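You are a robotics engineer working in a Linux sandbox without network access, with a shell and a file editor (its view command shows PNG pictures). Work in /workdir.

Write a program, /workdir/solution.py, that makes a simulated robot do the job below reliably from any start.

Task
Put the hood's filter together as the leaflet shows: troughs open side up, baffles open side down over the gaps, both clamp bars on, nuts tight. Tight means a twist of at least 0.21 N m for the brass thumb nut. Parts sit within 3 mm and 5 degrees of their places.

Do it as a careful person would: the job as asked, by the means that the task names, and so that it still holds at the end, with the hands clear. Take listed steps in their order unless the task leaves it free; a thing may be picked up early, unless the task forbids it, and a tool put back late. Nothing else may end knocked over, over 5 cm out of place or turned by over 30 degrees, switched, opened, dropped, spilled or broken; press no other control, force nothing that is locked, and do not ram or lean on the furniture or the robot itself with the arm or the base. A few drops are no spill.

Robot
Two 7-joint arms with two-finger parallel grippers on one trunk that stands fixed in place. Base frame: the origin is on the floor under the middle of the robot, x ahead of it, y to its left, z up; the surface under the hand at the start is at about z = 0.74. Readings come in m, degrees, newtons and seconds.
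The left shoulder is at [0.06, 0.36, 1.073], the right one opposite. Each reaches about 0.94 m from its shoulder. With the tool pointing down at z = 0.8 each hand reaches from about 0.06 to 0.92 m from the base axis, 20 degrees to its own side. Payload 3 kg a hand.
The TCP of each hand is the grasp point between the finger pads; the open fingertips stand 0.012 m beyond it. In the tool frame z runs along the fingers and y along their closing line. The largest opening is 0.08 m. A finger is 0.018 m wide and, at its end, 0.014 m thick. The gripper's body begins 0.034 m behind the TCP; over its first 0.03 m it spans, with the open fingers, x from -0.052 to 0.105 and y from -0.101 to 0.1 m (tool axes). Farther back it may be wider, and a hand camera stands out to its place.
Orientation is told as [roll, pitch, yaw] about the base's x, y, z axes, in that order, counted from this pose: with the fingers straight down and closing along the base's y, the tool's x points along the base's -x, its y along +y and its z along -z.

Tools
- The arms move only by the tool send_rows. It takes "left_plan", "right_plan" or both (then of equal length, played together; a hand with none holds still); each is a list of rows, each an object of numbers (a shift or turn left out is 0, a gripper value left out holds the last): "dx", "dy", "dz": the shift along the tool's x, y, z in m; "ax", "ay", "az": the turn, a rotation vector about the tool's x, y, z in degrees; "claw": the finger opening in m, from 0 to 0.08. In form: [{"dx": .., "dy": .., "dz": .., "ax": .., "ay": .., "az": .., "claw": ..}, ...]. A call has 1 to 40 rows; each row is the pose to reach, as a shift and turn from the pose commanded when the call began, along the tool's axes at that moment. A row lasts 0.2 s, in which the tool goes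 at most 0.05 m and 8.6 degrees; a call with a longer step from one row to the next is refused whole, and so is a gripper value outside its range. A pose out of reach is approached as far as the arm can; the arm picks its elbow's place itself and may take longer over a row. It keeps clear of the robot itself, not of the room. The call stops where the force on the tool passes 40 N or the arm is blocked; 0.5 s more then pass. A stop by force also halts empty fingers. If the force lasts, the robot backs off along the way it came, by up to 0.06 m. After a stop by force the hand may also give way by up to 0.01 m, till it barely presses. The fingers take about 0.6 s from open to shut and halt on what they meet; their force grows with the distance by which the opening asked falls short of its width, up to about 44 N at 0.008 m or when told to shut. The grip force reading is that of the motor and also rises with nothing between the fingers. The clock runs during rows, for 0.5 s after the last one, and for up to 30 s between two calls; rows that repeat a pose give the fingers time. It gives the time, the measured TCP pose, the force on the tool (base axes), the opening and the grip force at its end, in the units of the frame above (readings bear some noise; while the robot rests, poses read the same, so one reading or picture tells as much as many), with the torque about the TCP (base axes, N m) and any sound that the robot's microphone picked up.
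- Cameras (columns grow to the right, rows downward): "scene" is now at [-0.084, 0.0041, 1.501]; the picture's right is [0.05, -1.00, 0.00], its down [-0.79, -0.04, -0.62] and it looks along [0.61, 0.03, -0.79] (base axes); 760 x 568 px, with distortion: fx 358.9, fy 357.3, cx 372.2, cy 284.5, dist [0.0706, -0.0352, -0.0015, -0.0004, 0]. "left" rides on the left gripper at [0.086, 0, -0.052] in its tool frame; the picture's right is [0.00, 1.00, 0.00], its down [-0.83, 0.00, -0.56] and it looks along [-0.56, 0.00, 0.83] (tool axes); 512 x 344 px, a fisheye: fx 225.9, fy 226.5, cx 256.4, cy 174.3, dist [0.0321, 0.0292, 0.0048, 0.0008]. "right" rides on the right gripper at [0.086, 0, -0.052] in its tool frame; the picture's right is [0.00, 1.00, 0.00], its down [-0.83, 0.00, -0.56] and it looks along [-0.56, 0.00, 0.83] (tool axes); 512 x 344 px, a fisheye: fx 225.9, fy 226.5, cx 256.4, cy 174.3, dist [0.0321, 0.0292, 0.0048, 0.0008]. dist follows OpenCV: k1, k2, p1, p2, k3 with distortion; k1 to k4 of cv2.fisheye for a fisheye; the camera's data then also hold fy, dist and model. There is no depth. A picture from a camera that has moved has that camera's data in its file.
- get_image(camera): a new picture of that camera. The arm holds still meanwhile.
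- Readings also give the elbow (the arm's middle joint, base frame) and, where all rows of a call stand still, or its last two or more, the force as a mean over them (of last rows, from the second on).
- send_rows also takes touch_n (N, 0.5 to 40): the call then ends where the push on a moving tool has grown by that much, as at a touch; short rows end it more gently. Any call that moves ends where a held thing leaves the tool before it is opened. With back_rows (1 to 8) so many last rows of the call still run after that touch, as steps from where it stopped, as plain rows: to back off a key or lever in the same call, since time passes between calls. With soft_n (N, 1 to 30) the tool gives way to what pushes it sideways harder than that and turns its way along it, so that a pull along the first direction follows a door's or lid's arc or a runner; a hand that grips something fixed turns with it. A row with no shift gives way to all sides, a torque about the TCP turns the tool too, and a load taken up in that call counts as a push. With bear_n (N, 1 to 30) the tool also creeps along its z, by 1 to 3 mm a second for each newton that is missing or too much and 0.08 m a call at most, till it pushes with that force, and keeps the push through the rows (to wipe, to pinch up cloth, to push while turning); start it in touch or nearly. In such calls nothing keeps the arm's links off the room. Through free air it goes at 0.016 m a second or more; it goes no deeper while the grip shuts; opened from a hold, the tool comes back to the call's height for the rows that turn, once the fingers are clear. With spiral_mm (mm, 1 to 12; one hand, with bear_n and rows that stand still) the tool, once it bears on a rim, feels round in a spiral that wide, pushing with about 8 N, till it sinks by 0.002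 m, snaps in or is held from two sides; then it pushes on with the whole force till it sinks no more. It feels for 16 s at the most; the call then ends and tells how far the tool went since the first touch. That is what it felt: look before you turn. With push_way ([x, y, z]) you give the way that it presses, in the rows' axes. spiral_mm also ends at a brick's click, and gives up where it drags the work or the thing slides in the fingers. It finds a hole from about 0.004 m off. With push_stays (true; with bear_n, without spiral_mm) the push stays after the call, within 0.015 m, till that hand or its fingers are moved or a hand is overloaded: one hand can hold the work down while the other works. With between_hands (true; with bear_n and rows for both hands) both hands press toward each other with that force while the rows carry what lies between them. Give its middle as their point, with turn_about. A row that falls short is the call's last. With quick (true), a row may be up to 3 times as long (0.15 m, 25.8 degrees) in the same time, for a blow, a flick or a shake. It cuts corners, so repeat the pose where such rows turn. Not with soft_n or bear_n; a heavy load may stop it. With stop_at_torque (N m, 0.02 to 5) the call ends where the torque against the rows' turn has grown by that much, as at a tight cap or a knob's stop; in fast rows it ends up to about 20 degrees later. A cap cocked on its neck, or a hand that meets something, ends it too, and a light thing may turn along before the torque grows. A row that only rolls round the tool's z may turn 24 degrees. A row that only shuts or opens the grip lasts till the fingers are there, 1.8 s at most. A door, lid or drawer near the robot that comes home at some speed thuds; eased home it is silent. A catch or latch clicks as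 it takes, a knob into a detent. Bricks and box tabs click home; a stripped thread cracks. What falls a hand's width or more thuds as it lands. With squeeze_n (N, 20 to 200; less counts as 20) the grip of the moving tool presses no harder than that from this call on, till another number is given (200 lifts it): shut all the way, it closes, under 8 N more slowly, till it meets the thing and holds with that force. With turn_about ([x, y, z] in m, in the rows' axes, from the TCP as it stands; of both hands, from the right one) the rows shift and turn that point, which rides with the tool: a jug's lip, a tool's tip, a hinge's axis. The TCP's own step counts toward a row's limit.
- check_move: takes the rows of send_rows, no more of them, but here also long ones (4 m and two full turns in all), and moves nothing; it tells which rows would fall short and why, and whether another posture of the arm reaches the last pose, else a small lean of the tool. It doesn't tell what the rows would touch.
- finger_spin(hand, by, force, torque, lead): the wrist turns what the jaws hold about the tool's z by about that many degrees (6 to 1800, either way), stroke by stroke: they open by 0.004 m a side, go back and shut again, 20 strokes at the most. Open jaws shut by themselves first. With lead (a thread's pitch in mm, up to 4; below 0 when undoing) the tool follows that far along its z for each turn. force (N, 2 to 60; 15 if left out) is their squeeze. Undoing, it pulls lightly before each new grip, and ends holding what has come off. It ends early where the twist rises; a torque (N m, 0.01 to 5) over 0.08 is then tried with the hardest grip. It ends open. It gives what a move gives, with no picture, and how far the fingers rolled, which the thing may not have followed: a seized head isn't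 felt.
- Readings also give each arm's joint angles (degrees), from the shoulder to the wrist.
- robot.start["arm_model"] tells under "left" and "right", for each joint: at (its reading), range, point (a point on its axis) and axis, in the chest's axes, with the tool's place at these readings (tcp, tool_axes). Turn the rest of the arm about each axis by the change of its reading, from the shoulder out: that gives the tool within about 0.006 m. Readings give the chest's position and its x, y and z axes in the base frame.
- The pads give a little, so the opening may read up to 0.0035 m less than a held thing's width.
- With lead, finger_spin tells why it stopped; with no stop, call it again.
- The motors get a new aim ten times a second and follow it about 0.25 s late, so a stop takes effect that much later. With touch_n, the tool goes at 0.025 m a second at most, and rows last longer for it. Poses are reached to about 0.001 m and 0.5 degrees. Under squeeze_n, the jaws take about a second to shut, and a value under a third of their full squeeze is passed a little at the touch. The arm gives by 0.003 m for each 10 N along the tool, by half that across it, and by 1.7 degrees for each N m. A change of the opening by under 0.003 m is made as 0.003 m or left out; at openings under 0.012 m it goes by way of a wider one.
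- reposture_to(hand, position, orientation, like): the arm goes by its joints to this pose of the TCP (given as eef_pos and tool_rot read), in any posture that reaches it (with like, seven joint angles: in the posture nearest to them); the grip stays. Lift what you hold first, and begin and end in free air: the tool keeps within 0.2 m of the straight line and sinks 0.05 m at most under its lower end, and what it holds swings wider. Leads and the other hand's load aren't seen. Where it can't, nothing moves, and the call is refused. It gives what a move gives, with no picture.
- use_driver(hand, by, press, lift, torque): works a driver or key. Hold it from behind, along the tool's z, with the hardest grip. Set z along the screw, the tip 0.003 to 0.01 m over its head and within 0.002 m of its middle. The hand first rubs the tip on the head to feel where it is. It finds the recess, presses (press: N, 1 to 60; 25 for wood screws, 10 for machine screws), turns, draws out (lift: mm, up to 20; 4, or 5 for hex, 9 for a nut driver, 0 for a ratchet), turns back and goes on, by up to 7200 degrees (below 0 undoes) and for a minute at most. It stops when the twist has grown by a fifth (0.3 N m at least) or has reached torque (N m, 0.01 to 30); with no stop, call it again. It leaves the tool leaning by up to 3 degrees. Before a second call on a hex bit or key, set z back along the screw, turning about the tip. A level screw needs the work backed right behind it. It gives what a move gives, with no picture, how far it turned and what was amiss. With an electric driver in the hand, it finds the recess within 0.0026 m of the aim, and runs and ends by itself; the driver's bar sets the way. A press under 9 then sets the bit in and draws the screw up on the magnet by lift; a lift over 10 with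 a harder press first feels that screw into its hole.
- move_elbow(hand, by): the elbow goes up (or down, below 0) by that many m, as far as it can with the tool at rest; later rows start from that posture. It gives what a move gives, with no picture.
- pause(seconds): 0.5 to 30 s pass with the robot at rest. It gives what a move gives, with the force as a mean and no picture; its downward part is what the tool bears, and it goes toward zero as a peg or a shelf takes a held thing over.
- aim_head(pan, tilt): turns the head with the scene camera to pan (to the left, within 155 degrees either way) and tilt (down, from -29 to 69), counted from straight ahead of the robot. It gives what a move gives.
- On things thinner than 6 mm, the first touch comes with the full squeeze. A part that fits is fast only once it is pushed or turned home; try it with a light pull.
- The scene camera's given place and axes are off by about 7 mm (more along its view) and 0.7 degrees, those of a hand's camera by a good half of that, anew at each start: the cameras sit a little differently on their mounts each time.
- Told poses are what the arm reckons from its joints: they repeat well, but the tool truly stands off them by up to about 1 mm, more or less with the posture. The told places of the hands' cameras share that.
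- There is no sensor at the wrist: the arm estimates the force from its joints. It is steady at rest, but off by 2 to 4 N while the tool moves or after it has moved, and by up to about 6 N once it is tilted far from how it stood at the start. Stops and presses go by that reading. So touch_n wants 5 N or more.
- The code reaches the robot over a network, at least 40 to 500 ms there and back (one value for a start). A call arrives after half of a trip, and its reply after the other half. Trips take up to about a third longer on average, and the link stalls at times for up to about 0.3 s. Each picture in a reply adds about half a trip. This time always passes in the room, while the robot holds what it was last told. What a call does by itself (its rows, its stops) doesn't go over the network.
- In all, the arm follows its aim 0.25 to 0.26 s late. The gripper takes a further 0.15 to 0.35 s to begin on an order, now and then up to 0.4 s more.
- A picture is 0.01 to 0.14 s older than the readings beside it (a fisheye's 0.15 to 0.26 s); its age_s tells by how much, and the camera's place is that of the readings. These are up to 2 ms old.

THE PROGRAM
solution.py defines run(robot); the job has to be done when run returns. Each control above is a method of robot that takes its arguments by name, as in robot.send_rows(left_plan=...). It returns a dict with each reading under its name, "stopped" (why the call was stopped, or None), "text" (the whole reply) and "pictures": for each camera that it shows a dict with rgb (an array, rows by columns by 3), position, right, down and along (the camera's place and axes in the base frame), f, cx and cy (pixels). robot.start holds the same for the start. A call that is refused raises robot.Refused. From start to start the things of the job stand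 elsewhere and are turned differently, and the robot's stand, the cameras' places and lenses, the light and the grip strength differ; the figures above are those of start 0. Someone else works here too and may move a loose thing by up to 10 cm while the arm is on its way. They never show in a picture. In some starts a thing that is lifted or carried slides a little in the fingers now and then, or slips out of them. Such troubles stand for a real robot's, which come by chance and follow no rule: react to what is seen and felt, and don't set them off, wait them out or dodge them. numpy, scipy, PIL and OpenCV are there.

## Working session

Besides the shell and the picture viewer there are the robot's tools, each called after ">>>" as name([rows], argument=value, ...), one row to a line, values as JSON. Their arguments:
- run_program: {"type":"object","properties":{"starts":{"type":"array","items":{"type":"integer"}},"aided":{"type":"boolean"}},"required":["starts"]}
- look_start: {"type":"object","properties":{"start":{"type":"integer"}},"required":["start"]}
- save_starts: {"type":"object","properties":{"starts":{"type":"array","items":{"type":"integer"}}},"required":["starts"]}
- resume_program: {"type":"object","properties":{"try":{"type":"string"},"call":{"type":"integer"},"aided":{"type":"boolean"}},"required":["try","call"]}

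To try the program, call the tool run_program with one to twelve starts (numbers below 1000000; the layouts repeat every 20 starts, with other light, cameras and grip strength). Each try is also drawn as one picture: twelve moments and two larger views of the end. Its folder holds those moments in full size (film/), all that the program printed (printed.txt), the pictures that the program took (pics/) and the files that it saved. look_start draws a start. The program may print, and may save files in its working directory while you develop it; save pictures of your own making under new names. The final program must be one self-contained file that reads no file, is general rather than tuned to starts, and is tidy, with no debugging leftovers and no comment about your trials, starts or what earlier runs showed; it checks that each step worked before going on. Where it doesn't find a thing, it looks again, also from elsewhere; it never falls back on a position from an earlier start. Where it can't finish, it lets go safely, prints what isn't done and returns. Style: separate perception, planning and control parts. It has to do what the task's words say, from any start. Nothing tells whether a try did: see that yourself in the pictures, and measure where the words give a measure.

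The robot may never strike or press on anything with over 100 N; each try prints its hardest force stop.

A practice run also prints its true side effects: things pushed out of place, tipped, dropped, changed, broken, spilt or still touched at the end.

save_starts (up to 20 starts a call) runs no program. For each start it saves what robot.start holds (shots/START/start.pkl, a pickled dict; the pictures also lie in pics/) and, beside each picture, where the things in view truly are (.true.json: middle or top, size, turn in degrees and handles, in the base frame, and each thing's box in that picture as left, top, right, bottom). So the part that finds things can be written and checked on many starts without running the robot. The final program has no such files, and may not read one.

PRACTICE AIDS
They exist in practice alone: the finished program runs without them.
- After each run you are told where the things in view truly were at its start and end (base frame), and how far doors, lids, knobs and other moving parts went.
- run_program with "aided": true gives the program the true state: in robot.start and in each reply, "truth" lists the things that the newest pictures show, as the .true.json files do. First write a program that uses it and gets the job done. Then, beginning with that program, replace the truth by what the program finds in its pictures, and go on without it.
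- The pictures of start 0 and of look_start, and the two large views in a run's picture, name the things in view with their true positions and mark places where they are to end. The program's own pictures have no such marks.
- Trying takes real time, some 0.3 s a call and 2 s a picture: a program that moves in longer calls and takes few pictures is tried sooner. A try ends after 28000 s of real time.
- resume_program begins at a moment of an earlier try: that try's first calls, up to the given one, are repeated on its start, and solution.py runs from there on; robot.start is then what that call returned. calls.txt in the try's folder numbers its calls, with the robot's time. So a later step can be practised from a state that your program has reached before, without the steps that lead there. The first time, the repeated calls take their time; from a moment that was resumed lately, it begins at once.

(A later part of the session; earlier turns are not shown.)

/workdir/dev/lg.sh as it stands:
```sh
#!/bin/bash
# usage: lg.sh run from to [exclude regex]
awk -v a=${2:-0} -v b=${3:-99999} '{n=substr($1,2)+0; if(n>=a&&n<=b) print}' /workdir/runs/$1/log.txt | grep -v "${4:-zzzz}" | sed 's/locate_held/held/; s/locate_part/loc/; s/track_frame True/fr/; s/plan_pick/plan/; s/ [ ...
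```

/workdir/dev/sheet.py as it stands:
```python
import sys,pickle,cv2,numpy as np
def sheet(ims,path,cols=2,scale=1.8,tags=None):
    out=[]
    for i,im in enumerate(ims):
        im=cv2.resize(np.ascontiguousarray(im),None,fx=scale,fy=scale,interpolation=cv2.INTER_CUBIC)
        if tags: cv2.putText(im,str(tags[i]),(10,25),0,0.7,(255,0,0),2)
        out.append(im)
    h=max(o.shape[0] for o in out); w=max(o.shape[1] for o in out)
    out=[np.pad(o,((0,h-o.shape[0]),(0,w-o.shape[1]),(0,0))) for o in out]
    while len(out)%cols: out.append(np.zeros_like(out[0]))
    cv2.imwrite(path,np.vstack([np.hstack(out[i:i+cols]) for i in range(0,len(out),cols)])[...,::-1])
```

```bash
cd /workdir; cat dev/v2.py dev/lib.py; python dev/v2.py 2 016_start0:309:7 016_start0:306:7
```

```text
from lib import *
# usage: v2.py scale run:n:places_count ...
ims=[]
for a in sys.argv[2:]:
    run,n,k=a.split(':'); n=int(n); path='runs/'+run; R=records(path); M=mounts(path); L=open(path+'/log.txt').read()
    p=rpic(R,n,M.get(R[n][1]['camera'],Pose())); it=[]
    for m in re.findall(rf'\[{n} \d+s\] track_frame \w+ n\d (\(\S+\))',L): it.append((assembled(*PLACES[:int(k)]),pose_of(m)))
    ims.append(draw(p,it,2,it))
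sheet(ims,'tmp/a.png',scale=float(sys.argv[1]),tags=sys.argv[2:])
import sys,pickle,json,time,glob; sys.path.insert(0,'dev')
from sheet import sheet
import os
for f in ('a_head','b_shapes','c_see','c_find','c_world','d_kin','d_plan','e_arm','f_job'):
    if os.path.exists(f'src/{f}.py'): exec(compile(open(f'src/{f}.py').read(),f'src/{f}.py','exec'))
CAM=Pose((0.086,0,-0.052),np.array([[0,1,0],[-.8256,0,-.5643],[-.5643,0,.8256]]).T)
def tool_of(r,side):
    s=r.get('state')
    if s: return Pose(s[side+'_eef_pos'],Rotation.from_euler('xyz',s[side+'_tool_rot'],degrees=True).as_matrix()@TOOL_DOWN),s[side+'_width']
    return told_camera(r['pictures'][side])@CAM.inv(),0.08
def scene(d): return Picture(d,told_camera(d))
def pic(r,side,mount=Pose()):
    if side=='scene': return scene(r['pictures'][side])
    t,w=tool_of(r,side); return Picture(r['pictures'][side],t@CAM@mount,t,w)
def truths(r,n): return [t for t in r['truth'] if t['name'].split()[-1]==n]
def tpose(t):
    n=t['name'].split()[-1]; c=t['centre']
    return Pose.flat(c[0],c[1],TABLE if n=='frame' else c[2],t['yaw']+(0 if n in('bar','nut') else 90))
def draw(p,items,scale=2,things=(),gamma=.8):
    im=cv2.resize((255*(p.data['rgb']/255.)**gamma).astype(np.uint8),None,fx=scale,fy=scale,interpolation=cv2.INTER_CUBIC)
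    for shape,pose in items:
        e=Edges(p,shape,pose,[x for x in things if x[1] is not pose],4)
        if not e.count: continue
        _,w=e.match(np.zeros(6),1.0)
        for u,k in zip(e.at,w): cv2.circle(im,tuple(np.round((u+.5)*scale-.5).astype(int)),1,(0,255,0) if k>.5 else (255,255,0) if k>.2 else (255,0,0),-1)
    return im[::-1,::-1] if p.fisheye else im
def fmt(pose): 
    e=Rotation.from_matrix(pose.R).as_euler('xyz',degrees=True); return f'({pose.p[0]*1000:.1f},{pose.p[1]*1000:.1f},{pose.p[2]*1000:.1f} | {e[0]:.1f},{e[1]:.1f},{e[2]:.2f})'
def records(path):
    f=open(path+'/rec.pkl','rb'); out=[('start',{},pickle.load(f))]
    while True:
        try: out.append(pickle.load(f))
        except Exception: return out
def rpic(R,n,mount=Pose()):
    name,k,r=R[n]; side=k['camera']
    if side=='scene': return scene(r['pictures'][side])
    r['state']=R[n-1][2]; return pic(r,side,mount)
def pose_of(txt):
    a,b=txt.strip('()').split('|'); return Pose(np.array(eval(a))/1000,Rotation.from_euler('xyz',eval(b),degrees=True).as_matrix())
import re
def mounts(path):
    m=re.findall(r'calibrate mount (\S+)',open(path+'/log.txt').read()); return {'right':pose_of(m[0]),'left':pose_of(m[-1])}
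```

View /workdir/tmp/a.png

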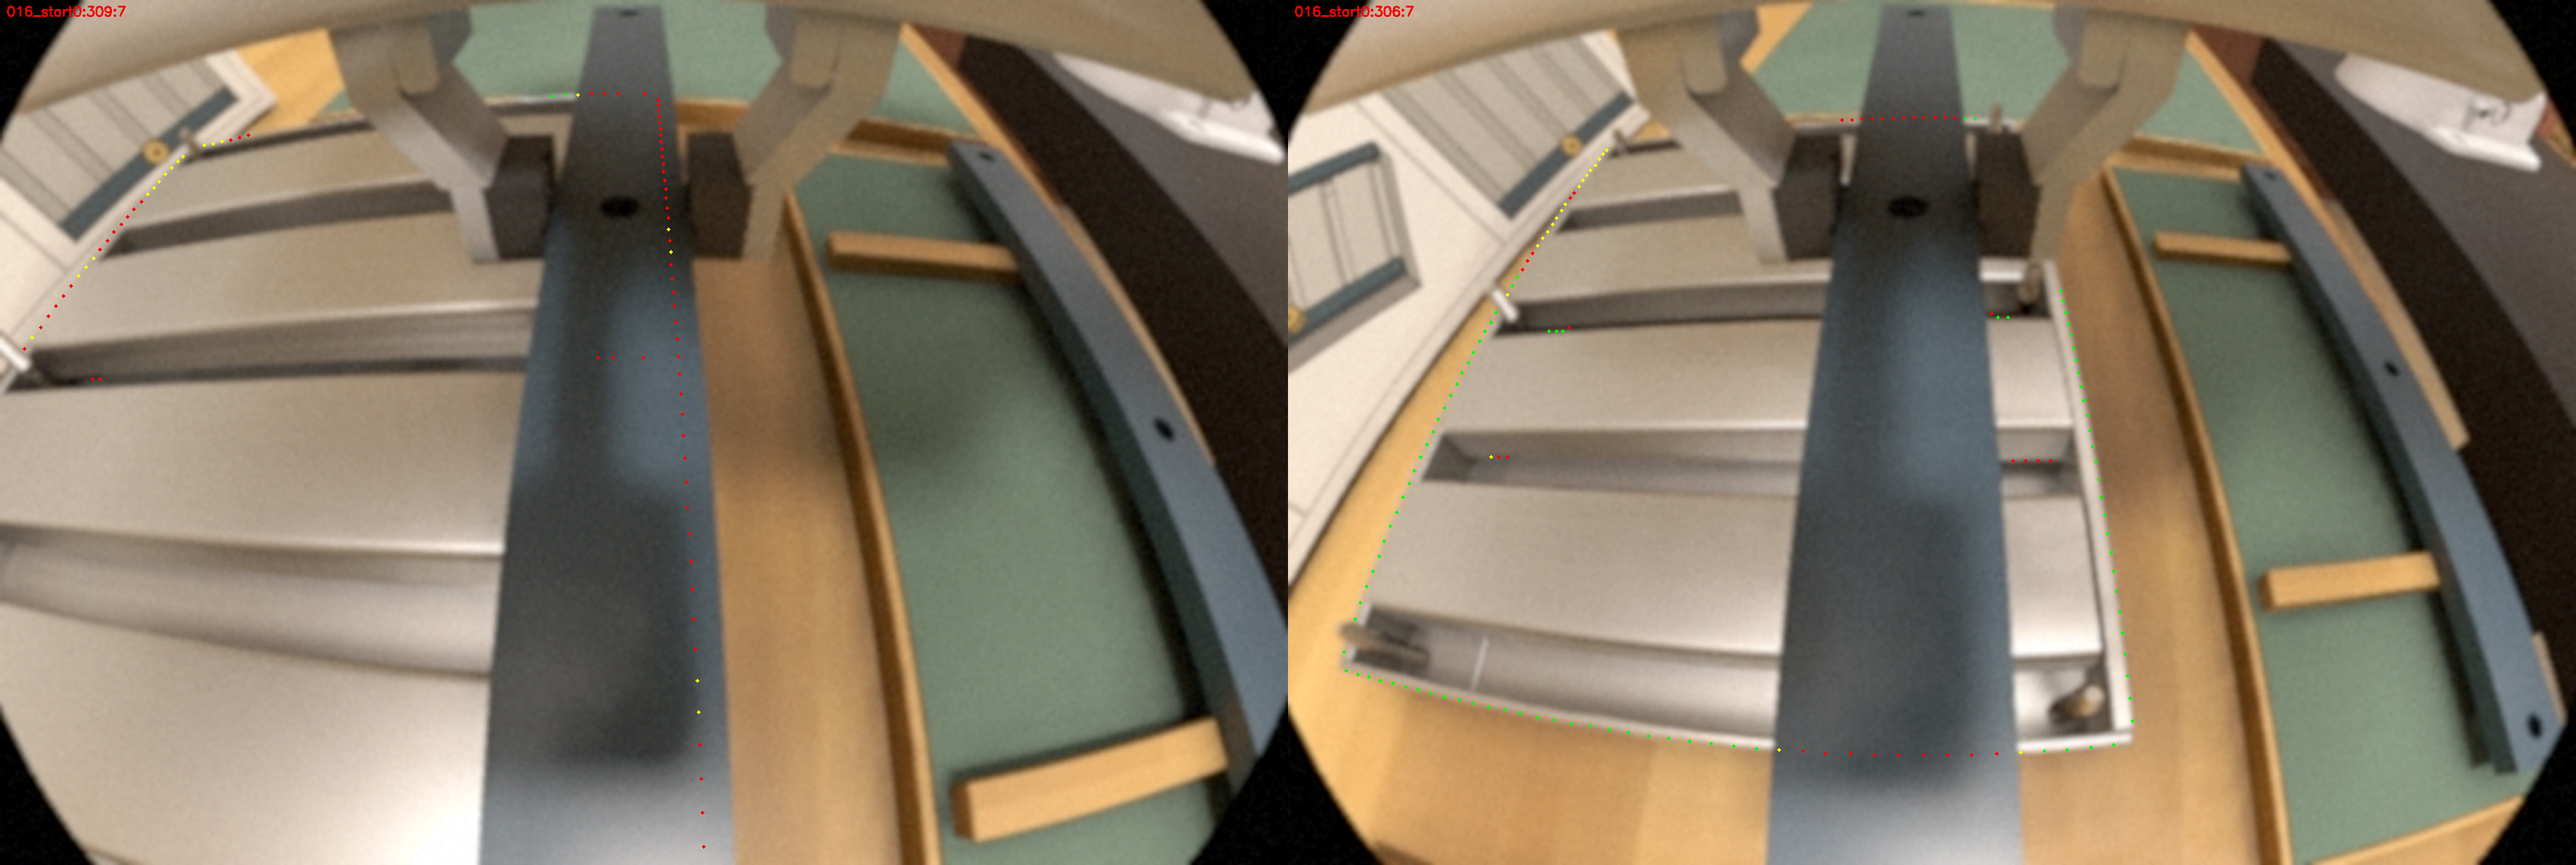

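```bash
cd /workdir; W=170 dev/lg.sh 016_start0 660 700; echo ......; W=200 dev/lg.sh 016_start0 835 860
```

```text
[660] fr n1 (545.3,6.8,740.2|-.0,-.0,5.6) sup .45|.45|.65/133 err 2.3,-19.2,.2 /.6 T0,761
[660] held bar (-1.1,.2,8.7|-.0,.4,.1) err 1.7,.4,-.0 /.2 T0,861 sup .68|.68|.67/108,.68|.68|.67/107
[660] >>>> Trying again: the bar does not stay over its place.
[664] grip .036 -> .0359 at (372.4,42.2,772.6|.2,-.5,-85.5)
[665] ==== near bar
[670] take_overview (545.3,26.8,740.0|.0,.0,5.6) leaf (150.0,-14.9,-.0|-.0,.0,-11.0) draw 10
[670] survey bar0.84(.32,.03) bar0.83(.37,.04)
[670] plan left bar (315.0,30.0,772.0|.0,.0,-84.0) cost 0/21 lean None to (451.7,17.7,779.0|.0,.0,-84.4)
[673] loc bar n1 (318.2,11.0,764.0|.0,.0,-85.3) sup .47|.47|.17/164 err 2.2,-21.0,.0 /.7 T0,764
[673] plan left bar (318.2,11.0,773.0|.0,.0,-85.3) cost 0/4 lean None to (451.7,17.7,779.0|.0,.0,-84.4)
[676] loc bar n2 (318.4,8.5,764.0|.0,.0,-85.4) sup .44|.42|.19/160 err 2.4,-23.5,.0 /.6 T0,764
[676] plan left bar (318.4,8.5,773.0|.0,.0,-85.4) cost 0/4 lean None to (451.7,17.7,779.0|.0,.0,-84.4)
[680] grip .0 -> .0225 at (317.5,8.2,773.3|-.1,.1,-85.8)
[682] held bar NONE sup .36|.36|.07/109,.36|.36|.13/109
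[683] grip .036 -> .0366 at (317.5,8.2,773.3|-.1,.1,-85.8)
[683] >>>> Trying again: the fingers did not shut on the bar as planned.
[684] ==== near bar
[687] take_overview (545.3,26.8,740.0|.0,.0,5.6) leaf (150.0,-14.9,-.0|-.0,.0,-11.0) draw 10
[687] survey bar1.00(.32,.01) bar0.84(.37,.04)
[687] plan right bar (318.4,8.5,773.0|.0,.0,94.6) cost 0/19 lean None to (451.7,17.7,779.0|.0,.0,95.6)
[691] loc bar n1 (316.0,31.5,764.0|.0,.0,-85.6) sup .79|.79|.86/185 err -.0,-.5,.0 /.4 T0,764
[691] plan right bar (316.0,31.5,773.0|.0,.0,94.4) cost 0/7 lean None to (451.7,17.7,779.0|.0,.0,95.6)
[694] loc bar n2 (315.9,31.6,764.0|.0,.0,-85.7) sup .76|.72|.86/169 err -.1,-.4,.0 /.3 T0,764
[694] plan right bar (315.9,31.6,773.0|.0,.0,94.3) cost 0/7 lean None to (451.7,17.7,779.0|.0,.0,95.6)
[698] grip .0 -> .0228 at (315.9,30.8,773.5|-.2,-.1,94.5)
[700] held bar (-.7,.1,8.7|-.2,.4,.2) err -.2,-.5,.8 /.3 T0,764 sup .65|.65|.84/107,.65|.65|.85/106
......
[835] fr n1 (538.7,33.1,739.9|.1,-.1,6.3) sup .70|.70|.67/269 err .7,.1,-.1 /.3 T0,761
[838] fr n2 (538.6,33.1,739.9|-.0,-.2,6.4) sup .70|.70|.67/281 err .6,.1,-.1 /.4 T0,761
[838] find_nut_on far nut True (-.3,-.1,-5.9,.1,.7,.0) drop 5.9 sup .60|.57|.59/77 err .6,.4,.4 /-41.6 T0,781
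[838] ==== near nut
[841] take_overview (538.6,33.1,739.9|-.0,-.2,6.4) leaf (154.4,-29.9,-.5|-.0,.2,-11.9) draw 3
[841] survey nut0.93(.33,.45)
[841] plan left nut (327.5,447.5,768.5|.0,.0,-30.0) cost 0/34 lean None to (445.0,22.7,795.0|.0,.2,-173.6)
[847] loc nut n1 (333.9,448.1,759.0|.0,.0,-.0) sup .66|.66|.68/73 err -.1,.1,.0 /28.0 T0,759
[847] plan left nut (333.9,448.1,767.5|.0,.0,-60.0) cost 0/10 lean None to (445.0,22.7,795.0|-.0,-.2,6.4)
[848] REFUSED reposture_to it found no way there; nothing moved
[851] loc nut n2 (334.1,447.8,759.0|.0,.0,.0) sup .68|.70|.70/73 err .1,-.2,.0 /28.0 T0,759
[851] plan left nut (334.1,447.8,767.5|.0,.0,-60.0) cost 0/9 lean None to (445.0,22.7,795.0|.0,.2,-173.6)
[852] REFUSED reposture_to it found no way there; nothing moved
[854]    send_rows left hand out of reach, approached as far as the arm can: row 1 (row 1: joint 4 at its end (1 is at the shoulder); short by .016 m and .0 degrees)
[854] move fell short (-.0,-.1,-15.4,.1,.1,-.0) {'claw': .04} q [57.0, -4.0, -84.0, 174.0, -29.0, 8.0, -58.0]
[854] >>>> Trying again: the fingers do not get down beside the nut.
```

```bash
cd /workdir; W=170 dev/lg.sh 016_start16 52 125
```

```text
[52] grip .047 -> .0475 at (655.0,-26.1,759.2|-.5,-.1,3.8)
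[54] grip .028 -> .0284 at (654.6,-26.7,818.9|-.5,-.2,3.7)
[57] feel_top trough 1 True excess .7
[57] ==== trough 2
[60] take_overview (651.3,33.8,739.8|-.1,.1,3.5) leaf (140.1,28.7,.4|.1,-.1,-3.7) draw 24
[60] survey baf1.00(.61,-.28) baf0.99(.53,-.28) baf0.99(.45,-.28) tro0.99(.61,.32) tro0.86(.69,.33) tro0.81(.76,-.29)
[60] plan left trough (610.0,322.5,767.5|.0,.0,-90.0) cost 0/16 lean None to (651.3,33.8,758.3|-.1,.1,3.5)
[63] loc trough n1 (607.8,325.4,759.0|.0,.0,-90.2) sup .89|.89|.76/132 err -.2,.4,.0 /-.2 T0,759
[63] loc baffle n1 (610.0,352.8,764.8|-2.0,4.7,-90.9) sup .74|.74|.93/104 err 2.0,626.8,4.8 /-.8 T0,760
[63] plan left trough (607.8,325.4,766.5|.0,.0,-90.2) cost 0/4 lean None to (651.3,33.8,758.3|-.1,.1,3.5)
[66] loc trough n2 (607.8,325.4,759.0|.0,.0,-90.1) sup .89|.90|.80/132 err -.2,.4,.0 /-.1 T0,759
[66] loc baffle n2 (607.2,344.0,757.9|-.4,5.8,-91.1) sup .64|.66|.98/126 err -.8,618.0,-2.1 /-1.1 T0,760
[66] plan left trough (607.8,325.4,766.5|.0,.0,-90.1) cost 0/4 lean None to (651.3,33.8,758.3|-.1,.1,3.5)
[70] grip .0 -> .002 at (608.1,326.1,767.2|.2,.0,-90.0)
[71] grip .05 -> .0501 at (608.1,326.1,767.2|.2,.0,-90.0)
[71] >>>> Trying again: the fingers did not shut on the trough as planned.
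[72] ==== trough 2
[75] take_overview (651.3,33.8,739.8|-.1,.1,3.5) leaf (140.1,28.7,.4|.1,-.1,-3.7) draw 24
[75] survey baf1.00(.61,-.28) baf0.99(.53,-.27) baf0.99(.45,-.28) tro0.97(.63,.34) tro0.91(.69,.33) tro0.81(.76,-.29)
[75] plan left trough (692.5,330.0,767.5|.0,.0,-93.0) cost 0/20 lean None to (651.3,33.8,758.3|-.1,.1,3.5)
[78] loc trough n1 (685.0,330.4,759.0|.0,.0,-92.1) sup .88|.88|.76/131 err .0,.4,.0 /-.1 T0,759
[78] loc baffle n1 (684.7,346.0,758.6|-3.3,7.5,-95.2) sup .64|.64|.89/111 err 76.7,620.0,-1.4 /-5.0 T0,760
[78] plan left trough (685.0,330.4,766.5|.0,.0,-92.1) cost 33/37 lean None to (651.3,33.8,758.3|-.1,.1,3.5)
[81] loc trough n2 (685.1,330.5,759.0|.0,.0,-92.1) sup .90|.93|.83/131 err .1,.5,.0 /-.1 T0,759
[81] loc baffle n2 (685.1,349.2,757.8|-.5,5.5,-93.0) sup .57|.63|.96/127 err 77.1,623.2,-2.2 /-3.0 T0,760
[81] plan left trough (685.1,330.5,766.5|.0,.0,-92.1) cost 33/37 lean None to (651.3,33.8,758.3|-.1,.1,3.5)
[85] >>>> Trying again: the fingers do not get down beside the trough.
[86] ==== trough 2
[89] take_overview (651.3,33.8,739.8|-.1,.1,3.5) leaf (140.1,28.7,.4|.1,-.1,-3.7) draw 24
[89] survey baf1.00(.61,-.28) baf0.99(.53,-.28) baf0.99(.45,-.28) tro0.90(.63,.34) tro1.00(.69,.33) tro0.79(.76,-.29)
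[89] plan right trough (762.5,-290.0,767.5|.0,.0,33.0) cost 0/23 lean None to (651.3,33.8,758.3|-.1,.1,3.5)
[92] loc trough n1 (752.4,-290.4,783.6|2.4,-3.9,30.7) sup .54|.54|.87/126 err 97.4,-264.4,32.6 /26.8 T0,751
[92] loc baffle n1 (766.4,-283.0,755.7|-.1,3.8,29.9) sup .64|.64|.93/138 err -.6,-.0,-1.3 /.9 T5,757
[92] >>>> Trying again: what looked like a trough is a baffle.
[92] ==== trough 2
[95] take_overview (651.3,33.8,739.8|-.1,.1,3.5) leaf (140.1,28.7,.4|.1,-.1,-3.7) draw 24
[95] survey baf1.00(.61,-.28) baf0.99(.53,-.28) baf0.99(.45,-.28) tro1.00(.69,.33) tro0.89(.63,.34) baf1.00(.77,-.28)
[95] plan left trough (685.8,348.5,766.5|.0,.0,-92.1) cost 38/57 lean None to (633.4,32.7,758.3|-.1,.1,3.5)
[98] loc trough n1 (684.9,330.5,759.0|.0,.0,-92.2) sup .96|.96|.95/127 err -.1,.5,.0 /-.2 T0,759
[98] loc baffle n1 (682.7,316.0,756.0|-3.5,1.2,-92.6) sup .65|.65|.71/122 err 74.7,590.0,-4.0 /-2.6 T0,760
[98] plan left trough (685.6,348.5,766.5|.0,.0,-92.2) cost 38/45 lean None to (633.4,32.7,758.3|-.1,.1,3.5)
[101] loc trough n2 (685.0,330.5,759.0|.0,.0,-92.1) sup .95|.94|.96/129 err .0,.5,.0 /-.1 T0,759
[101] loc baffle n2 (684.5,316.5,760.0|.0,.0,-92.1) sup .63|.69|.56/149 err 76.5,590.5,.0 /-2.1 T0,760
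[101] plan left trough (685.7,348.5,766.5|.0,.0,-92.1) cost 38/45 lean None to (633.4,32.7,758.3|-.1,.1,3.5)
[105] >>>> Trying again: the fingers do not get down beside the trough.
[106] ==== trough 2
[109] take_overview (651.3,33.8,739.8|-.1,.1,3.5) leaf (140.1,28.7,.4|.1,-.1,-3.7) draw 24
[109] survey baf1.00(.61,-.28) baf0.99(.53,-.28) baf0.99(.45,-.28) tro1.00(.69,.33) tro0.91(.63,.34) baf1.00(.77,-.28)
[109] plan left trough (632.5,345.0,767.5|.0,.0,-90.0) cost 33/62 lean None to (651.3,33.8,758.3|-.1,.1,3.5)
[112] loc trough n1 (629.9,345.8,759.0|.0,.0,-89.9) sup .88|.88|.74/131 err -.1,.8,.0 /.1 T0,759
[112] loc baffle n1 (631.9,372.2,764.4|-2.5,5.3,-90.7) sup .71|.71|.93/107 err 23.9,646.2,4.4 /-.6 T0,760
[112] plan left trough (629.9,345.8,766.5|.0,.0,-89.9) cost 33/46 lean None to (651.3,33.8,758.3|-.1,.1,3.5)
[115] loc trough n2 (630.1,346.0,759.0|.0,.0,-89.8) sup .90|.92|.82/131 err .1,1.0,.0 /.2 T0,759
[115] loc baffle n2 (629.5,364.3,758.5|-.5,6.3,-90.9) sup .62|.64|.97/127 err 21.5,638.3,-1.5 /-.8 T0,760
[115] plan left trough (630.1,346.0,766.5|.0,.0,-89.8) cost 33/46 lean None to (651.3,33.8,758.3|-.1,.1,3.5)
[119] >>>> Trying again: the fingers do not get down beside the trough.
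[120] ==== trough 2
[123] take_overview (651.3,33.8,739.8|-.1,.1,3.5) leaf (140.1,28.7,.4|.1,-.1,-3.7) draw 24
[123] survey baf1.00(.61,-.28) baf0.99(.53,-.28) baf0.99(.45,-.28) tro1.00(.63,.35) tro1.00(.69,.33) baf1.00(.77,-.28)
[123] plan left trough (630.0,382.0,766.5|.0,.0,-89.8) cost 42/61 lean None to (615.4,31.6,758.3|-.1,.1,3.5)
```

```bash
cd /workdir; W=200 dev/lg.sh 016_start7 98 225 'loc baffle\|locate_part baffle'
```

```text
[98]    send_rows the left tool went since the first touch: [-.0003, -.0001, -.0005]
[98] lower trough 2 4.3 rest (-.4,-.6,-4.3,-.2,-.0,.7) w .0412 F [-1.8, -.3, 7.9]
[99] grip .047 -> .0473 at (498.4,25.0,761.0|-.4,.3,2.0)
[101] grip .028 -> .0283 at (498.8,26.7,817.8|-.4,.3,2.5)
[104] feel_top trough 2 True excess -.2
[104] ==== trough 3
[107] take_overview (499.1,25.4,738.6|-.5,.3,2.6) leaf (166.5,39.1,2.7|.5,-.3,-3.6) draw -2
[107] survey baf0.98(.31,-.27) tro0.97(.32,.29) baf0.97(.38,-.37) baf0.97(.46,-.27) baf0.95(.56,-.25)
[107] plan left trough (352.3,276.2,767.5|.0,.0,162.0) cost 9/32 lean None to (460.0,83.8,756.8|-.5,.3,2.6)
[113] loc trough n1 (323.8,293.6,759.0|.0,.0,-16.6) sup .85|.85|.86/123 err .8,-.4,.0 /.4 T0,759
[113] plan left trough (341.6,288.3,766.5|.0,.0,163.4) cost 4/12 lean None to (477.9,84.7,756.7|-.5,.3,2.6)
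[114] REFUSED reposture_to it found no way there; nothing moved
[117] loc trough n2 (323.6,293.7,759.0|.0,.0,-16.5) sup .84|.85|.82/127 err .6,-.3,.0 /.5 T0,759
[117] plan left trough (341.4,288.4,766.5|.0,.0,163.5) cost 4/12 lean None to (477.9,84.7,756.7|-.5,.3,2.6)
[118] REFUSED reposture_to it found no way there; nothing moved
[120]    send_rows left hand out of reach, approached as far as the arm can: row 1 (row 1: joint 4 at its end (1 is at the shoulder); short by .016 m and .0 degrees)
[120] move fell short (-.2,.2,-16.4,-.1,.2,.2) {'claw': .05} q [93.0, -3.0, -87.0, 174.0, -27.0, 7.0, -164.0]
[120] >>>> Trying again: the fingers do not get down beside the trough.
[121] ==== trough 3
[122] REFUSED reposture_to it found no way there; nothing moved
[126] take_overview (499.1,25.4,738.6|-.5,.3,2.6) leaf (166.5,39.1,2.7|.5,-.3,-3.6) draw -2
[126] survey tro1.00(.32,.29) baf0.97(.38,-.37) baf0.97(.31,-.27) baf0.97(.46,-.27) baf0.96(.56,-.24)
[126] plan left trough (358.7,283.3,766.5|.0,.0,163.5) cost 9/34 lean None to (460.0,83.8,756.8|-.5,.3,2.6)
[132] loc trough n1 (323.5,293.6,759.0|.0,.0,-16.4) sup .87|.87|.87/121 err .5,-.4,.0 /.6 T0,759
[132] plan left trough (358.6,283.3,766.5|.0,.0,163.6) cost 9/20 lean None to (460.0,83.8,756.8|-.5,.3,2.6)
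[133] REFUSED reposture_to it found no way there; nothing moved
[136] loc trough n2 (323.5,293.2,759.0|.0,.0,-16.3) sup .87|.89|.90/126 err .5,-.8,.0 /.7 T0,759
[136] plan left trough (358.6,282.9,766.5|.0,.0,163.7) cost 9/20 lean None to (460.0,83.8,756.8|-.5,.3,2.6)
[137] REFUSED reposture_to it found no way there; nothing moved
[141] grip .0 -> .0412 at (359.0,282.9,766.4|.0,.0,163.6)
[143] held trough (-38.4,.1,7.0|-.0,-.2,-.0) err -.8,-.4,.4 /.6 T0,759 sup .80|.80|.93/115,.80|.80|.93/116
[150] fr n1 (499.6,26.2,739.2|-.0,-.0,2.7) sup .68|.68|.76/163 err -.4,1.2,-.8 /.7 T0,761
[150] held trough NONE sup .29|.29|.00/18,.40|.40|.00/18
[150] >>>> Trying again: the trough does not show in the fingers as it should.
[154]    send_rows left hand out of reach, approached as far as the arm can: row 2 (row 2: joint 4 at its end (1 is at the shoulder); short by .024 m and 2.0 degrees)
[154] move fell short (-18.1,-15.7,.3,-.1,.3,-1.9) {'claw': None} q [-42.0, -61.0, 94.0, 174.0, 90.0, 61.0, -48.0]
[155]    send_rows left hand out of reach, approached as far as the arm can: row 2 (row 2: joint 4 at its end (1 is at the shoulder); short by .025 m and 2.0 degrees)
[155] move fell short (-18.7,-16.0,.0,.3,.1,-1.5) {'claw': None} q [-42.0, -60.0, 94.0, 174.0, 90.0, 60.0, -49.0]
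[156]    send_rows left hand out of reach, approached as far as the arm can: row 2 (row 2: joint 4 at its end (1 is at the shoulder); short by .025 m and 2.0 degrees)
[156] move fell short (-19.6,-17.0,-.4,.2,-.1,-1.9) {'claw': None} q [-41.0, -60.0, 94.0, 174.0, 90.0, 60.0, -49.0]
[157]    send_rows left hand out of reach, approached as far as the arm can: row 2 (row 2: joint 4 at its end (1 is at the shoulder); short by .025 m and 2.0 degrees)
[157] move fell short (-18.8,-15.9,-.1,-.2,.0,-1.8) {'claw': None} q [-41.0, -61.0, 94.0, 174.0, 90.0, 60.0, -48.0]
[158]    send_rows left hand out of reach, approached as far as the arm can: row 2 (row 2: joint 4 at its end (1 is at the shoulder); short by .025 m and 2.0 degrees)
[158] move fell short (-18.5,-16.7,-.2,.1,.0,-1.6) {'claw': None} q [-41.0, -60.0, 94.0, 174.0, 90.0, 60.0, -49.0]
[160]    send_rows stopped in row 1 (left hand): the force on the tool passed its limit at 40 N (the readings are from after the stop); the commanded pose is now the measured one
[161] grip .05 -> .0504 at (287.1,303.6,766.1|-.1,.0,-16.2)
[162]    send_rows left hand out of reach, approached as far as the arm can: row 2 (row 2: joint 4 at its end (1 is at the shoulder); short by .03 m and .0 degrees)
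[162] move fell short (-.5,.1,30.2,.1,.1,.1) {} q [-58.0, -28.0, 102.0, 174.0, 90.0, 27.0, -60.0]
[163]    send_rows left hand out of reach, approached as far as the arm can: row 1 (row 1: joint 4 at its end (1 is at the shoulder); short by .033 m and .0 degrees)
[163] move fell short (-.8,.3,33.2,.0,.0,.0) {} q [-57.0, -29.0, 101.0, 174.0, 90.0, 29.0, -60.0]
[163] ==== trough 3
[164]    send_rows left hand out of reach, approached as far as the arm can: row 1 (row 1: joint 4 at its end (1 is at the shoulder); short by .032 m and .0 degrees)
[164] move fell short (.1,.1,33.2,-.0,.1,-.0) {} q [-56.0, -30.0, 101.0, 174.0, 90.0, 30.0, -60.0]
[165]    send_rows left hand out of reach, approached as far as the arm can: row 1 (row 1: joint 4 at its end (1 is at the shoulder); short by .038 m and 2.0 degrees)
[165] move fell short (127.9,-252.9,180.8,.2,.1,15.8) {'claw': None} q [-56.0, -34.0, 100.0, 174.0, 90.0, 34.0, -60.0]
[166]    send_rows left hand out of reach, approached as far as the arm can: row 1 (row 1: joint 4 at its end (1 is at the shoulder); short by .031 m and 1.0 degrees)
[166] move fell short (124.6,-249.1,177.6,.2,.1,15.8) {'claw': None} q [-54.0, -39.0, 98.0, 174.0, 91.0, 39.0, -60.0]
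[167]    send_rows left hand out of reach, approached as far as the arm can: row 1 (row 1: joint 4 at its end (1 is at the shoulder); short by .025 m and 1.0 degrees)
[167] move fell short (121.9,-243.7,175.0,.2,.2,15.3) {'claw': None} q [-54.0, -42.0, 98.0, 174.0, 90.0, 41.0, -60.0]
[168]    send_rows left hand out of reach, approached as far as the arm can: row 1 (row 1: joint 4 at its end (1 is at the shoulder); short by .017 m and 1.0 degrees)
[168] move fell short (117.7,-238.0,170.9,.2,.1,15.3) {'claw': None} q [-54.0, -49.0, 97.0, 174.0, 92.0, 49.0, -61.0]
[169]    send_rows left hand out of reach, approached as far as the arm can: row 1 (row 1: joint 4 at its end (1 is at the shoulder); short by .012 m and 1.0 degrees)
[169] move fell short (116.2,-233.6,168.2,.2,.1,14.8) {'claw': None} q [-55.0, -48.0, 96.0, 174.0, 90.0, 48.0, -61.0]
[170]    send_rows left hand out of reach, approached as far as the arm can: row 1 (row 1: joint 4 at its end (1 is at the shoulder); short by .008 m and .0 degrees)
[170] move fell short (114.7,-229.9,165.8,.1,.1,14.8) {'claw': None} q [-55.0, -50.0, 96.0, 174.0, 90.0, 50.0, -61.0]
[172] take_overview (499.6,26.2,739.2|-.0,-.0,2.7) leaf (166.1,39.1,.7|.0,.0,-3.7) draw -2
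[172] find_fallen (384.6,136.2,767.0|.0,.0,36.0) err -115.4,111.2,16.0 /34.0 T0,751
[172] survey tro1.00(.38,.14) baf0.98(.31,-.27) baf0.97(.38,-.37) baf0.97(.46,-.27) baf0.96(.56,-.24)
[172] plan right trough (384.6,136.2,777.6|.0,.0,36.0) cost 6/-74 lean None to (496.8,86.2,760.8|-.0,-.0,2.7)
[174]    send_rows right hand out of reach, approached as far as the arm can: row 15 (row 15: the arm would meet the other arm; short by .005 m and .0 degrees)
[174] move fell short (45.4,-78.3,-15.8,.2,.0,4.6) {'claw': .05} q [17.0, 18.0, 36.0, 130.0, -18.0, 37.0, 35.0]
[175]    send_rows right hand out of reach, approached as far as the arm can: row 1 (row 1: the arm would meet the other arm; short by .006 m and .0 degrees)
[175] move fell short (45.0,-77.8,-15.6,.0,-.1,4.6) {'claw': .05} q [17.0, 18.0, 36.0, 130.0, -18.0, 37.0, 35.0]
[176]    send_rows right hand out of reach, approached as far as the arm can: row 1 (row 1: the arm would meet the other arm; short by .006 m and .0 degrees)
[176] move fell short (45.0,-77.8,-15.6,.0,-.1,4.6) {'claw': .05} q [17.0, 18.0, 36.0, 130.0, -18.0, 37.0, 35.0]
[177]    send_rows right hand out of reach, approached as far as the arm can: row 1 (row 1: the arm would meet the other arm; short by .006 m and .0 degrees)
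[177] move fell short (45.0,-77.8,-15.6,.0,-.1,4.6) {'claw': .05} q [17.0, 18.0, 36.0, 130.0, -18.0, 37.0, 35.0]
[178]    send_rows right hand out of reach, approached as far as the arm can: row 1 (row 1: the arm would meet the other arm; short by .006 m and .0 degrees)
[178] move fell short (45.0,-77.8,-15.6,.0,-.1,4.6) {'claw': .05} q [17.0, 18.0, 36.0, 130.0, -18.0, 37.0, 35.0]
[179]    send_rows right hand out of reach, approached as far as the arm can: row 1 (row 1: the arm would meet the other arm; short by .006 m and .0 degrees)
[179] move fell short (45.0,-77.8,-15.6,.0,-.1,4.6) {'claw': .05} q [17.0, 18.0, 36.0, 130.0, -18.0, 37.0, 35.0]
[181] loc trough n1 (385.0,146.3,770.8|-17.1,1.0,37.8) sup .12|.12|.20/113 err 61.0,-143.7,11.8 /-37.0 T0,759
[181] loc trough n1 (275.3,74.7,767.0|.0,.0,-88.7) sup .46|.46|.50/95 err -48.7,-215.3,8.0 /16.3 T0,759
[181] loc trough n1 (322.7,288.3,759.0|.0,.0,-16.3) sup .76|.76|.81/110 err -1.3,-1.7,.0 /-1.3 T0,759
[181] plan right trough (322.7,288.3,766.5|.0,.0,-16.3) cost 0/25 lean None to (496.8,86.2,757.7|-.0,-.0,2.7)
[182]    send_rows right hand out of reach, approached as far as the arm can: row 1 (row 1: the arm would meet the other arm; short by .038 m and 8.0 degrees)
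[182] move fell short (-108.3,-190.4,-61.7,-.0,-.1,-47.7) {'claw': .05} q [17.0, 18.0, 36.0, 130.0, -18.0, 37.0, 35.0]
[183]    send_rows right hand out of reach, approached as far as the arm can: row 1 (row 1: the arm would meet the other arm; short by .038 m and 8.0 degrees)
[183] move fell short (-108.3,-190.4,-61.7,-.0,-.1,-47.7) {'claw': .05} q [17.0, 18.0, 36.0, 130.0, -18.0, 37.0, 35.0]
[184]    send_rows right hand out of reach, approached as far as the arm can: row 1 (row 1: the arm would meet the other arm; short by .038 m and 8.0 degrees)
[184] move fell short (-108.3,-190.4,-61.7,-.0,-.1,-47.7) {'claw': .05} q [17.0, 18.0, 36.0, 130.0, -18.0, 37.0, 35.0]
[185]    send_rows right hand out of reach, approached as far as the arm can: row 1 (row 1: the arm would meet the other arm; short by .038 m and 8.0 degrees)
[185] move fell short (-108.3,-190.4,-61.7,-.0,-.1,-47.7) {'claw': .05} q [17.0, 18.0, 36.0, 130.0, -18.0, 37.0, 35.0]
[186]    send_rows right hand out of reach, approached as far as the arm can: row 1 (row 1: the arm would meet the other arm; short by .038 m and 8.0 degrees)
[186] move fell short (-108.3,-190.4,-61.7,-.0,-.1,-47.7) {'claw': .05} q [17.0, 18.0, 36.0, 130.0, -18.0, 37.0, 35.0]
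[187]    send_rows right hand out of reach, approached as far as the arm can: row 1 (row 1: the arm would meet the other arm; short by .038 m and 8.0 degrees)
[187] move fell short (-108.3,-190.4,-61.7,-.0,-.1,-47.7) {'claw': .05} q [17.0, 18.0, 36.0, 130.0, -18.0, 37.0, 35.0]
[189] loc trough n2 (322.3,288.3,759.0|.0,.0,-16.6) sup .76|.76|.80/110 err -1.7,-1.7,.0 /-1.6 T0,759
[189] plan right trough (322.3,288.3,766.5|.0,.0,-16.6) cost 0/25 lean None to (496.8,86.2,757.7|-.0,-.0,2.7)
[190]    send_rows right hand out of reach, approached as far as the arm can: row 1 (row 1: the arm would meet the other arm; short by .033 m and 7.0 degrees)
[190] move fell short (-109.9,-189.6,-61.7,-.0,-.1,-48.0) {'claw': .05} q [17.0, 18.0, 36.0, 130.0, -18.0, 37.0, 35.0]
[191]    send_rows right hand out of reach, approached as far as the arm can: row 1 (row 1: the arm would meet the other arm; short by .033 m and 7.0 degrees)
[191] move fell short (-109.9,-189.6,-61.7,-.0,-.1,-48.0) {'claw': .05} q [17.0, 18.0, 36.0, 130.0, -18.0, 37.0, 35.0]
[192]    send_rows right hand out of reach, approached as far as the arm can: row 1 (row 1: the arm would meet the other arm; short by .033 m and 7.0 degrees)
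[192] move fell short (-109.9,-189.6,-61.7,-.0,-.1,-48.0) {'claw': .05} q [17.0, 18.0, 36.0, 130.0, -18.0, 37.0, 35.0]
[193]    send_rows right hand out of reach, approached as far as the arm can: row 1 (row 1: the arm would meet the other arm; short by .033 m and 7.0 degrees)
[193] move fell short (-109.9,-189.6,-61.7,-.0,-.1,-48.0) {'claw': .05} q [17.0, 18.0, 36.0, 130.0, -18.0, 37.0, 35.0]
[194]    send_rows right hand out of reach, approached as far as the arm can: row 1 (row 1: the arm would meet the other arm; short by .033 m and 7.0 degrees)
[194] move fell short (-109.9,-189.6,-61.7,-.0,-.1,-48.0) {'claw': .05} q [17.0, 18.0, 36.0, 130.0, -18.0, 37.0, 35.0]
[195]    send_rows right hand out of reach, approached as far as the arm can: row 1 (row 1: the arm would meet the other arm; short by .033 m and 7.0 degrees)
[195] move fell short (-109.9,-189.6,-61.7,-.0,-.1,-48.0) {'claw': .05} q [17.0, 18.0, 36.0, 130.0, -18.0, 37.0, 35.0]
[197] loc trough n2 (322.3,288.3,759.0|.0,.0,-16.7) sup .76|.76|.79/110 err -1.7,-1.7,.0 /-1.7 T0,759
[197] plan right trough (322.3,288.3,766.5|.0,.0,-16.7) cost 0/25 lean None to (496.8,86.2,757.7|-.0,-.0,2.7)
[198]    send_rows right hand out of reach, approached as far as the arm can: row 1 (row 1: the arm would meet the other arm; short by .033 m and 7.0 degrees)
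[198] move fell short (-110.2,-189.4,-61.7,-.0,-.1,-48.1) {'claw': .05} q [17.0, 18.0, 36.0, 130.0, -18.0, 37.0, 35.0]
[199]    send_rows right hand out of reach, approached as far as the arm can: row 1 (row 1: the arm would meet the other arm; short by .033 m and 7.0 degrees)
[199] move fell short (-110.2,-189.4,-61.7,-.0,-.1,-48.1) {'claw': .05} q [17.0, 18.0, 36.0, 130.0, -18.0, 37.0, 35.0]
[200]    send_rows right hand out of reach, approached as far as the arm can: row 1 (row 1: the arm would meet the other arm; short by .033 m and 7.0 degrees)
[200] move fell short (-110.2,-189.4,-61.7,-.0,-.1,-48.1) {'claw': .05} q [17.0, 18.0, 36.0, 130.0, -18.0, 37.0, 35.0]
[201]    send_rows right hand out of reach, approached as far as the arm can: row 1 (row 1: the arm would meet the other arm; short by .033 m and 7.0 degrees)
[201] move fell short (-110.2,-189.4,-61.7,-.0,-.1,-48.1) {'claw': .05} q [17.0, 18.0, 36.0, 130.0, -18.0, 37.0, 35.0]
[202]    send_rows right hand out of reach, approached as far as the arm can: row 1 (row 1: the arm would meet the other arm; short by .033 m and 7.0 degrees)
[202] move fell short (-110.2,-189.4,-61.7,-.0,-.1,-48.1) {'claw': .05} q [17.0, 18.0, 36.0, 130.0, -18.0, 37.0, 35.0]
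[203]    send_rows right hand out of reach, approached as far as the arm can: row 1 (row 1: the arm would meet the other arm; short by .033 m and 7.0 degrees)
[203] move fell short (-110.2,-189.4,-61.7,-.0,-.1,-48.1) {'claw': .05} q [17.0, 18.0, 36.0, 130.0, -18.0, 37.0, 35.0]
[205] loc trough n2 (322.7,288.0,759.0|.0,.0,-16.2) sup .76|.76|.81/110 err -1.3,-2.0,.0 /-1.2 T0,759
[205] plan right trough (322.7,288.0,766.5|.0,.0,-16.2) cost 0/25 lean None to (496.8,86.2,757.7|-.0,-.0,2.7)
[206]    send_rows right hand out of reach, approached as far as the arm can: row 1 (row 1: the arm would meet the other arm; short by .038 m and 8.0 degrees)
[206] move fell short (-107.9,-190.3,-61.7,-.0,-.1,-47.6) {'claw': .05} q [17.0, 18.0, 36.0, 130.0, -18.0, 37.0, 35.0]
[207]    send_rows right hand out of reach, approached as far as the arm can: row 1 (row 1: the arm would meet the other arm; short by .038 m and 8.0 degrees)
[207] move fell short (-107.9,-190.3,-61.7,-.0,-.1,-47.6) {'claw': .05} q [17.0, 18.0, 36.0, 130.0, -18.0, 37.0, 35.0]
[208]    send_rows right hand out of reach, approached as far as the arm can: row 1 (row 1: the arm would meet the other arm; short by .038 m and 8.0 degrees)
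[208] move fell short (-107.9,-190.3,-61.7,-.0,-.1,-47.6) {'claw': .05} q [17.0, 18.0, 36.0, 130.0, -18.0, 37.0, 35.0]
[209]    send_rows right hand out of reach, approached as far as the arm can: row 1 (row 1: the arm would meet the other arm; short by .038 m and 8.0 degrees)
[209] move fell short (-107.9,-190.3,-61.7,-.0,-.1,-47.6) {'claw': .05} q [17.0, 18.0, 36.0, 130.0, -18.0, 37.0, 35.0]
[210]    send_rows right hand out of reach, approached as far as the arm can: row 1 (row 1: the arm would meet the other arm; short by .038 m and 8.0 degrees)
[210] move fell short (-107.9,-190.3,-61.7,-.0,-.1,-47.6) {'claw': .05} q [17.0, 18.0, 36.0, 130.0, -18.0, 37.0, 35.0]
[211]    send_rows right hand out of reach, approached as far as the arm can: row 1 (row 1: the arm would meet the other arm; short by .038 m and 8.0 degrees)
[211] move fell short (-107.9,-190.3,-61.7,-.0,-.1,-47.6) {'claw': .05} q [17.0, 18.0, 36.0, 130.0, -18.0, 37.0, 35.0]
[213] loc trough n2 (322.4,288.2,759.0|.0,.0,-16.6) sup .76|.76|.80/110 err -1.6,-1.8,.0 /-1.6 T0,759
[213] plan right trough (322.4,288.2,766.5|.0,.0,-16.6) cost 0/25 lean None to (496.8,86.2,757.7|-.0,-.0,2.7)
[214]    send_rows right hand out of reach, approached as far as the arm can: row 1 (row 1: the arm would meet the other arm; short by .033 m and 7.0 degrees)
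[214] move fell short (-109.7,-189.5,-61.7,-.0,-.1,-48.0) {'claw': .05} q [17.0, 18.0, 36.0, 130.0, -18.0, 37.0, 35.0]
[215]    send_rows right hand out of reach, approached as far as the arm can: row 1 (row 1: the arm would meet the other arm; short by .033 m and 7.0 degrees)
[215] move fell short (-109.7,-189.5,-61.7,-.0,-.1,-48.0) {'claw': .05} q [17.0, 18.0, 36.0, 130.0, -18.0, 37.0, 35.0]
[216]    send_rows right hand out of reach, approached as far as the arm can: row 1 (row 1: the arm would meet the other arm; short by .033 m and 7.0 degrees)
[216] move fell short (-109.7,-189.5,-61.7,-.0,-.1,-48.0) {'claw': .05} q [17.0, 18.0, 36.0, 130.0, -18.0, 37.0, 35.0]
[217]    send_rows right hand out of reach, approached as far as the arm can: row 1 (row 1: the arm would meet the other arm; short by .033 m and 7.0 degrees)
[217] move fell short (-109.7,-189.5,-61.7,-.0,-.1,-48.0) {'claw': .05} q [17.0, 18.0, 36.0, 130.0, -18.0, 37.0, 35.0]
[218]    send_rows right hand out of reach, approached as far as the arm can: row 1 (row 1: the arm would meet the other arm; short by .033 m and 7.0 degrees)
[218] move fell short (-109.7,-189.5,-61.7,-.0,-.1,-48.0) {'claw': .05} q [17.0, 18.0, 36.0, 130.0, -18.0, 37.0, 35.0]
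[219]    send_rows right hand out of reach, approached as far as the arm can: row 1 (row 1: the arm would meet the other arm; short by .033 m and 7.0 degrees)
[219] move fell short (-109.7,-189.5,-61.7,-.0,-.1,-48.0) {'claw': .05} q [17.0, 18.0, 36.0, 130.0, -18.0, 37.0, 35.0]
[221] loc trough n2 (322.5,287.8,759.0|.0,.0,-16.3) sup .76|.76|.80/110 err -1.5,-2.2,.0 /-1.3 T0,759
[221] plan right trough (322.5,287.8,766.5|.0,.0,-16.3) cost 0/25 lean None to (496.8,86.2,757.7|-.0,-.0,2.7)
[221] >>>> Trying again: the hand does not get over the trough.
[221] ==== trough 3
[224] take_overview (499.6,26.2,739.2|-.0,-.0,2.7) leaf (166.1,39.1,.7|.0,.0,-3.7) draw -2
[224] find_fallen (384.6,136.2,767.0|.0,.0,36.0) err -115.4,111.2,16.0 /34.0 T0,751
[224] survey tro1.00(.38,.14) baf0.98(.31,-.27) baf0.97(.38,-.37) baf0.97(.56,-.24) baf0.96(.46,-.27)
[224] plan right trough (384.6,136.2,777.6|.0,.0,36.0) cost 6/-74 lean None to (496.8,86.2,760.8|-.0,-.0,2.7)
[225]    send_rows right hand out of reach, approached as far as the arm can: row 15 (row 15: the arm would meet the other arm; short by .004 m and .0 degrees)
[225] move fell short (47.4,-75.1,-12.8,.3,.3,4.3) {'claw': .05} q [16.0, 18.0, 38.0, 130.0, -19.0, 38.0, 36.0]
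```

```bash
cd /workdir; sed -i 's/| cut -c1-/| awk '"'"'{k=$0; gsub(\/[-0-9.,]+\/,"",k); if(k!=p \&\& k!=q) print; else if(!d[k]++ \&\& 0) print; q=p; p=k}'"'"' | cut -c1-/' dev/lg.sh; cp dev/lg.sh dev/lgs.sh; sed -i 's/| awk .{k=.*p=k}. | cut/| cut/' dev/lg.sh; cat dev/lg.sh | tail -1 | cut -c1-330; W=180 dev/lg.sh 016_start10 425 530 '\] fr \|track_frame True\|send_rows left hand out'
```

```text
awk -v a=${2:-0} -v b=${3:-99999} '{n=substr($1,2)+0; if(n>=a&&n<=b) print}' /workdir/runs/$1/log.txt | grep -v "${4:-zzzz}" | sed 's/locate_held/held/; s/locate_part/loc/; s/track_frame True/fr/; s/plan_pick/plan/; s/ [0-9]*s\]/]/; s/\b0\.\([0-9]\)/.\1/g' | cut -c1-${W:-190}
[427] find_nut_on far nut True (-.5,-.9,.5,.4,2.0,.0) drop .0 sup .70|.65|.71/78 err -.1,-.4,1.9 /-19.4 T0,787
[430]    finger_spin fingers rolled: 360.0 / strokes: 4
[431] grip .038 -> .0384 at (588.3,40.4,795.6|-.1,.5,.8)
[438] find_nut_on far nut True (.1,-.4,-.8,.2,1.5,-.0) drop 1.0 sup .71|.66|.69/77 err .4,-.0,1.1 /-19.3 T0,786
[441]    finger_spin fingers rolled: 990.0 / strokes: 7
[442] grip .038 -> .0384 at (589.0,40.8,793.5|.1,-.2,-89.5)
[449] find_nut_on far nut True (-.0,-.2,-3.3,1.0,1.8,-.0) drop 2.8 sup .69|.63|.67/77 err -.5,.1,.7 /-18.4 T0,784
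[452]    finger_spin fingers rolled: 990.0 / strokes: 7
[453] grip .038 -> .0384 at (589.9,41.0,792.3|.5,-.6,-89.0)
[460] find_nut_on far nut True (-.2,-.3,-5.6,-.8,1.8,.0) drop 5.0 sup .70|.61|.71/78 err .5,-.9,1.2 /35.6 T0,781
[463]    finger_spin fingers rolled: 689.0 / strokes: 7
[464] grip .038 -> .0384 at (590.4,39.7,793.2|.2,.5,32.4)
[471] find_nut_on far nut True (-.1,-.5,-5.9,-.3,1.8,.0) drop 6.0 sup .70|.64|.70/78 err -.1,-.5,.9 /38.5 T0,781
[474]    finger_spin fingers rolled: 528.0 / strokes: 9
[475] grip .038 -> .0381 at (590.3,40.1,790.2|.0,-.3,-176.9)
[483] find_nut_on far nut True (.2,-.6,-6.1,-1.1,1.8,-.0) drop 6.0 sup .72|.68|.70/78 err .8,-1.0,.7 /40.1 T0,781
[486]    finger_spin fingers rolled: 629.0 / strokes: 8
[487] grip .038 -> .0378 at (590.1,39.2,791.6|.0,.2,149.7)
[494] find_nut_on far nut True (-.1,-.4,-5.8,.3,1.7,-.0) drop 6.0 sup .70|.62|.70/78 err .5,-.8,.9 /41.5 T0,781
[494] >>>> Trying again: the far nut does not come tight.
[494] ==== far nut
[500] find_nut_on far nut True (-.8,-.6,-5.3,-.2,1.8,-.0) drop .0 sup .69|.61|.65/78 err .0,-.7,1.6 /41.5 T0,781
[503]    finger_spin fingers rolled: 190.0 / strokes: 5 / stopped: the twist at the wrist rose to the torque asked for
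[504] grip .038 -> .0384 at (589.8,37.6,792.1|.0,-.2,28.3)
[511] find_nut_on far nut True (.3,-.6,-6.1,-.1,1.6,-.0) drop 5.0 sup .69|.63|.71/77 err .2,-.5,.6 /42.8 T0,781
[511] ==== near nut
[514] take_overview (496.4,41.7,739.8|-.1,-.6,-2.2) leaf (164.8,68.7,-1.2|.1,.6,-4.7) draw 3
[514] survey nut0.49(.25,.36)
[514] plan left nut (247.8,365.0,767.8|.0,26.0,.0) cost 23/59 lean 26.0 to (440.0,328.5,769.0|.0,26.0,.0)
[518] loc nut n1 (247.7,383.2,755.4|-26.0,52.9,137.5) sup .73|.73|.70/78 err .7,.2,3.4 /7.6 T52,752
[518] plan left nut (244.7,383.8,762.4|-.0,24.0,-11.1) cost 22/29 lean 38.0 to (440.0,345.4,769.0|.0,38.0,-70.0)
[522] loc nut n2 (247.7,383.3,754.8|-26.2,52.5,137.6) sup .65|.56|.64/77 err .7,.3,2.8 /7.7 T52,752
[522] plan left nut (244.7,383.8,761.8|.0,24.0,-10.5) cost 22/28 lean 38.0 to (440.0,345.4,769.0|.0,38.0,-70.0)
[523] REFUSED reposture_to it found no way there; nothing moved
[525] move fell short (-.0,-.6,-9.5,.1,.2,-.0) {'claw': .04} q [75.0, -9.0, -87.0, 173.0, -31.0, 35.0, 10.0]
[525] >>>> Trying again: the fingers do not get down beside the nut.
[526] ==== near nut
[527] REFUSED reposture_to it found no way there; nothing moved
[530] take_overview (496.4,41.7,739.8|-.1,-.6,-2.2) leaf (165.0,71.2,-1.2|.1,.6,-4.6) draw 3
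[530] survey nut1.00(.25,.38)
[530] plan left nut (245.7,383.6,761.3|.0,34.0,-10.5) cost 24/43 lean 38.0 to (440.0,345.3,769.0|-.0,38.0,-10.5)
```

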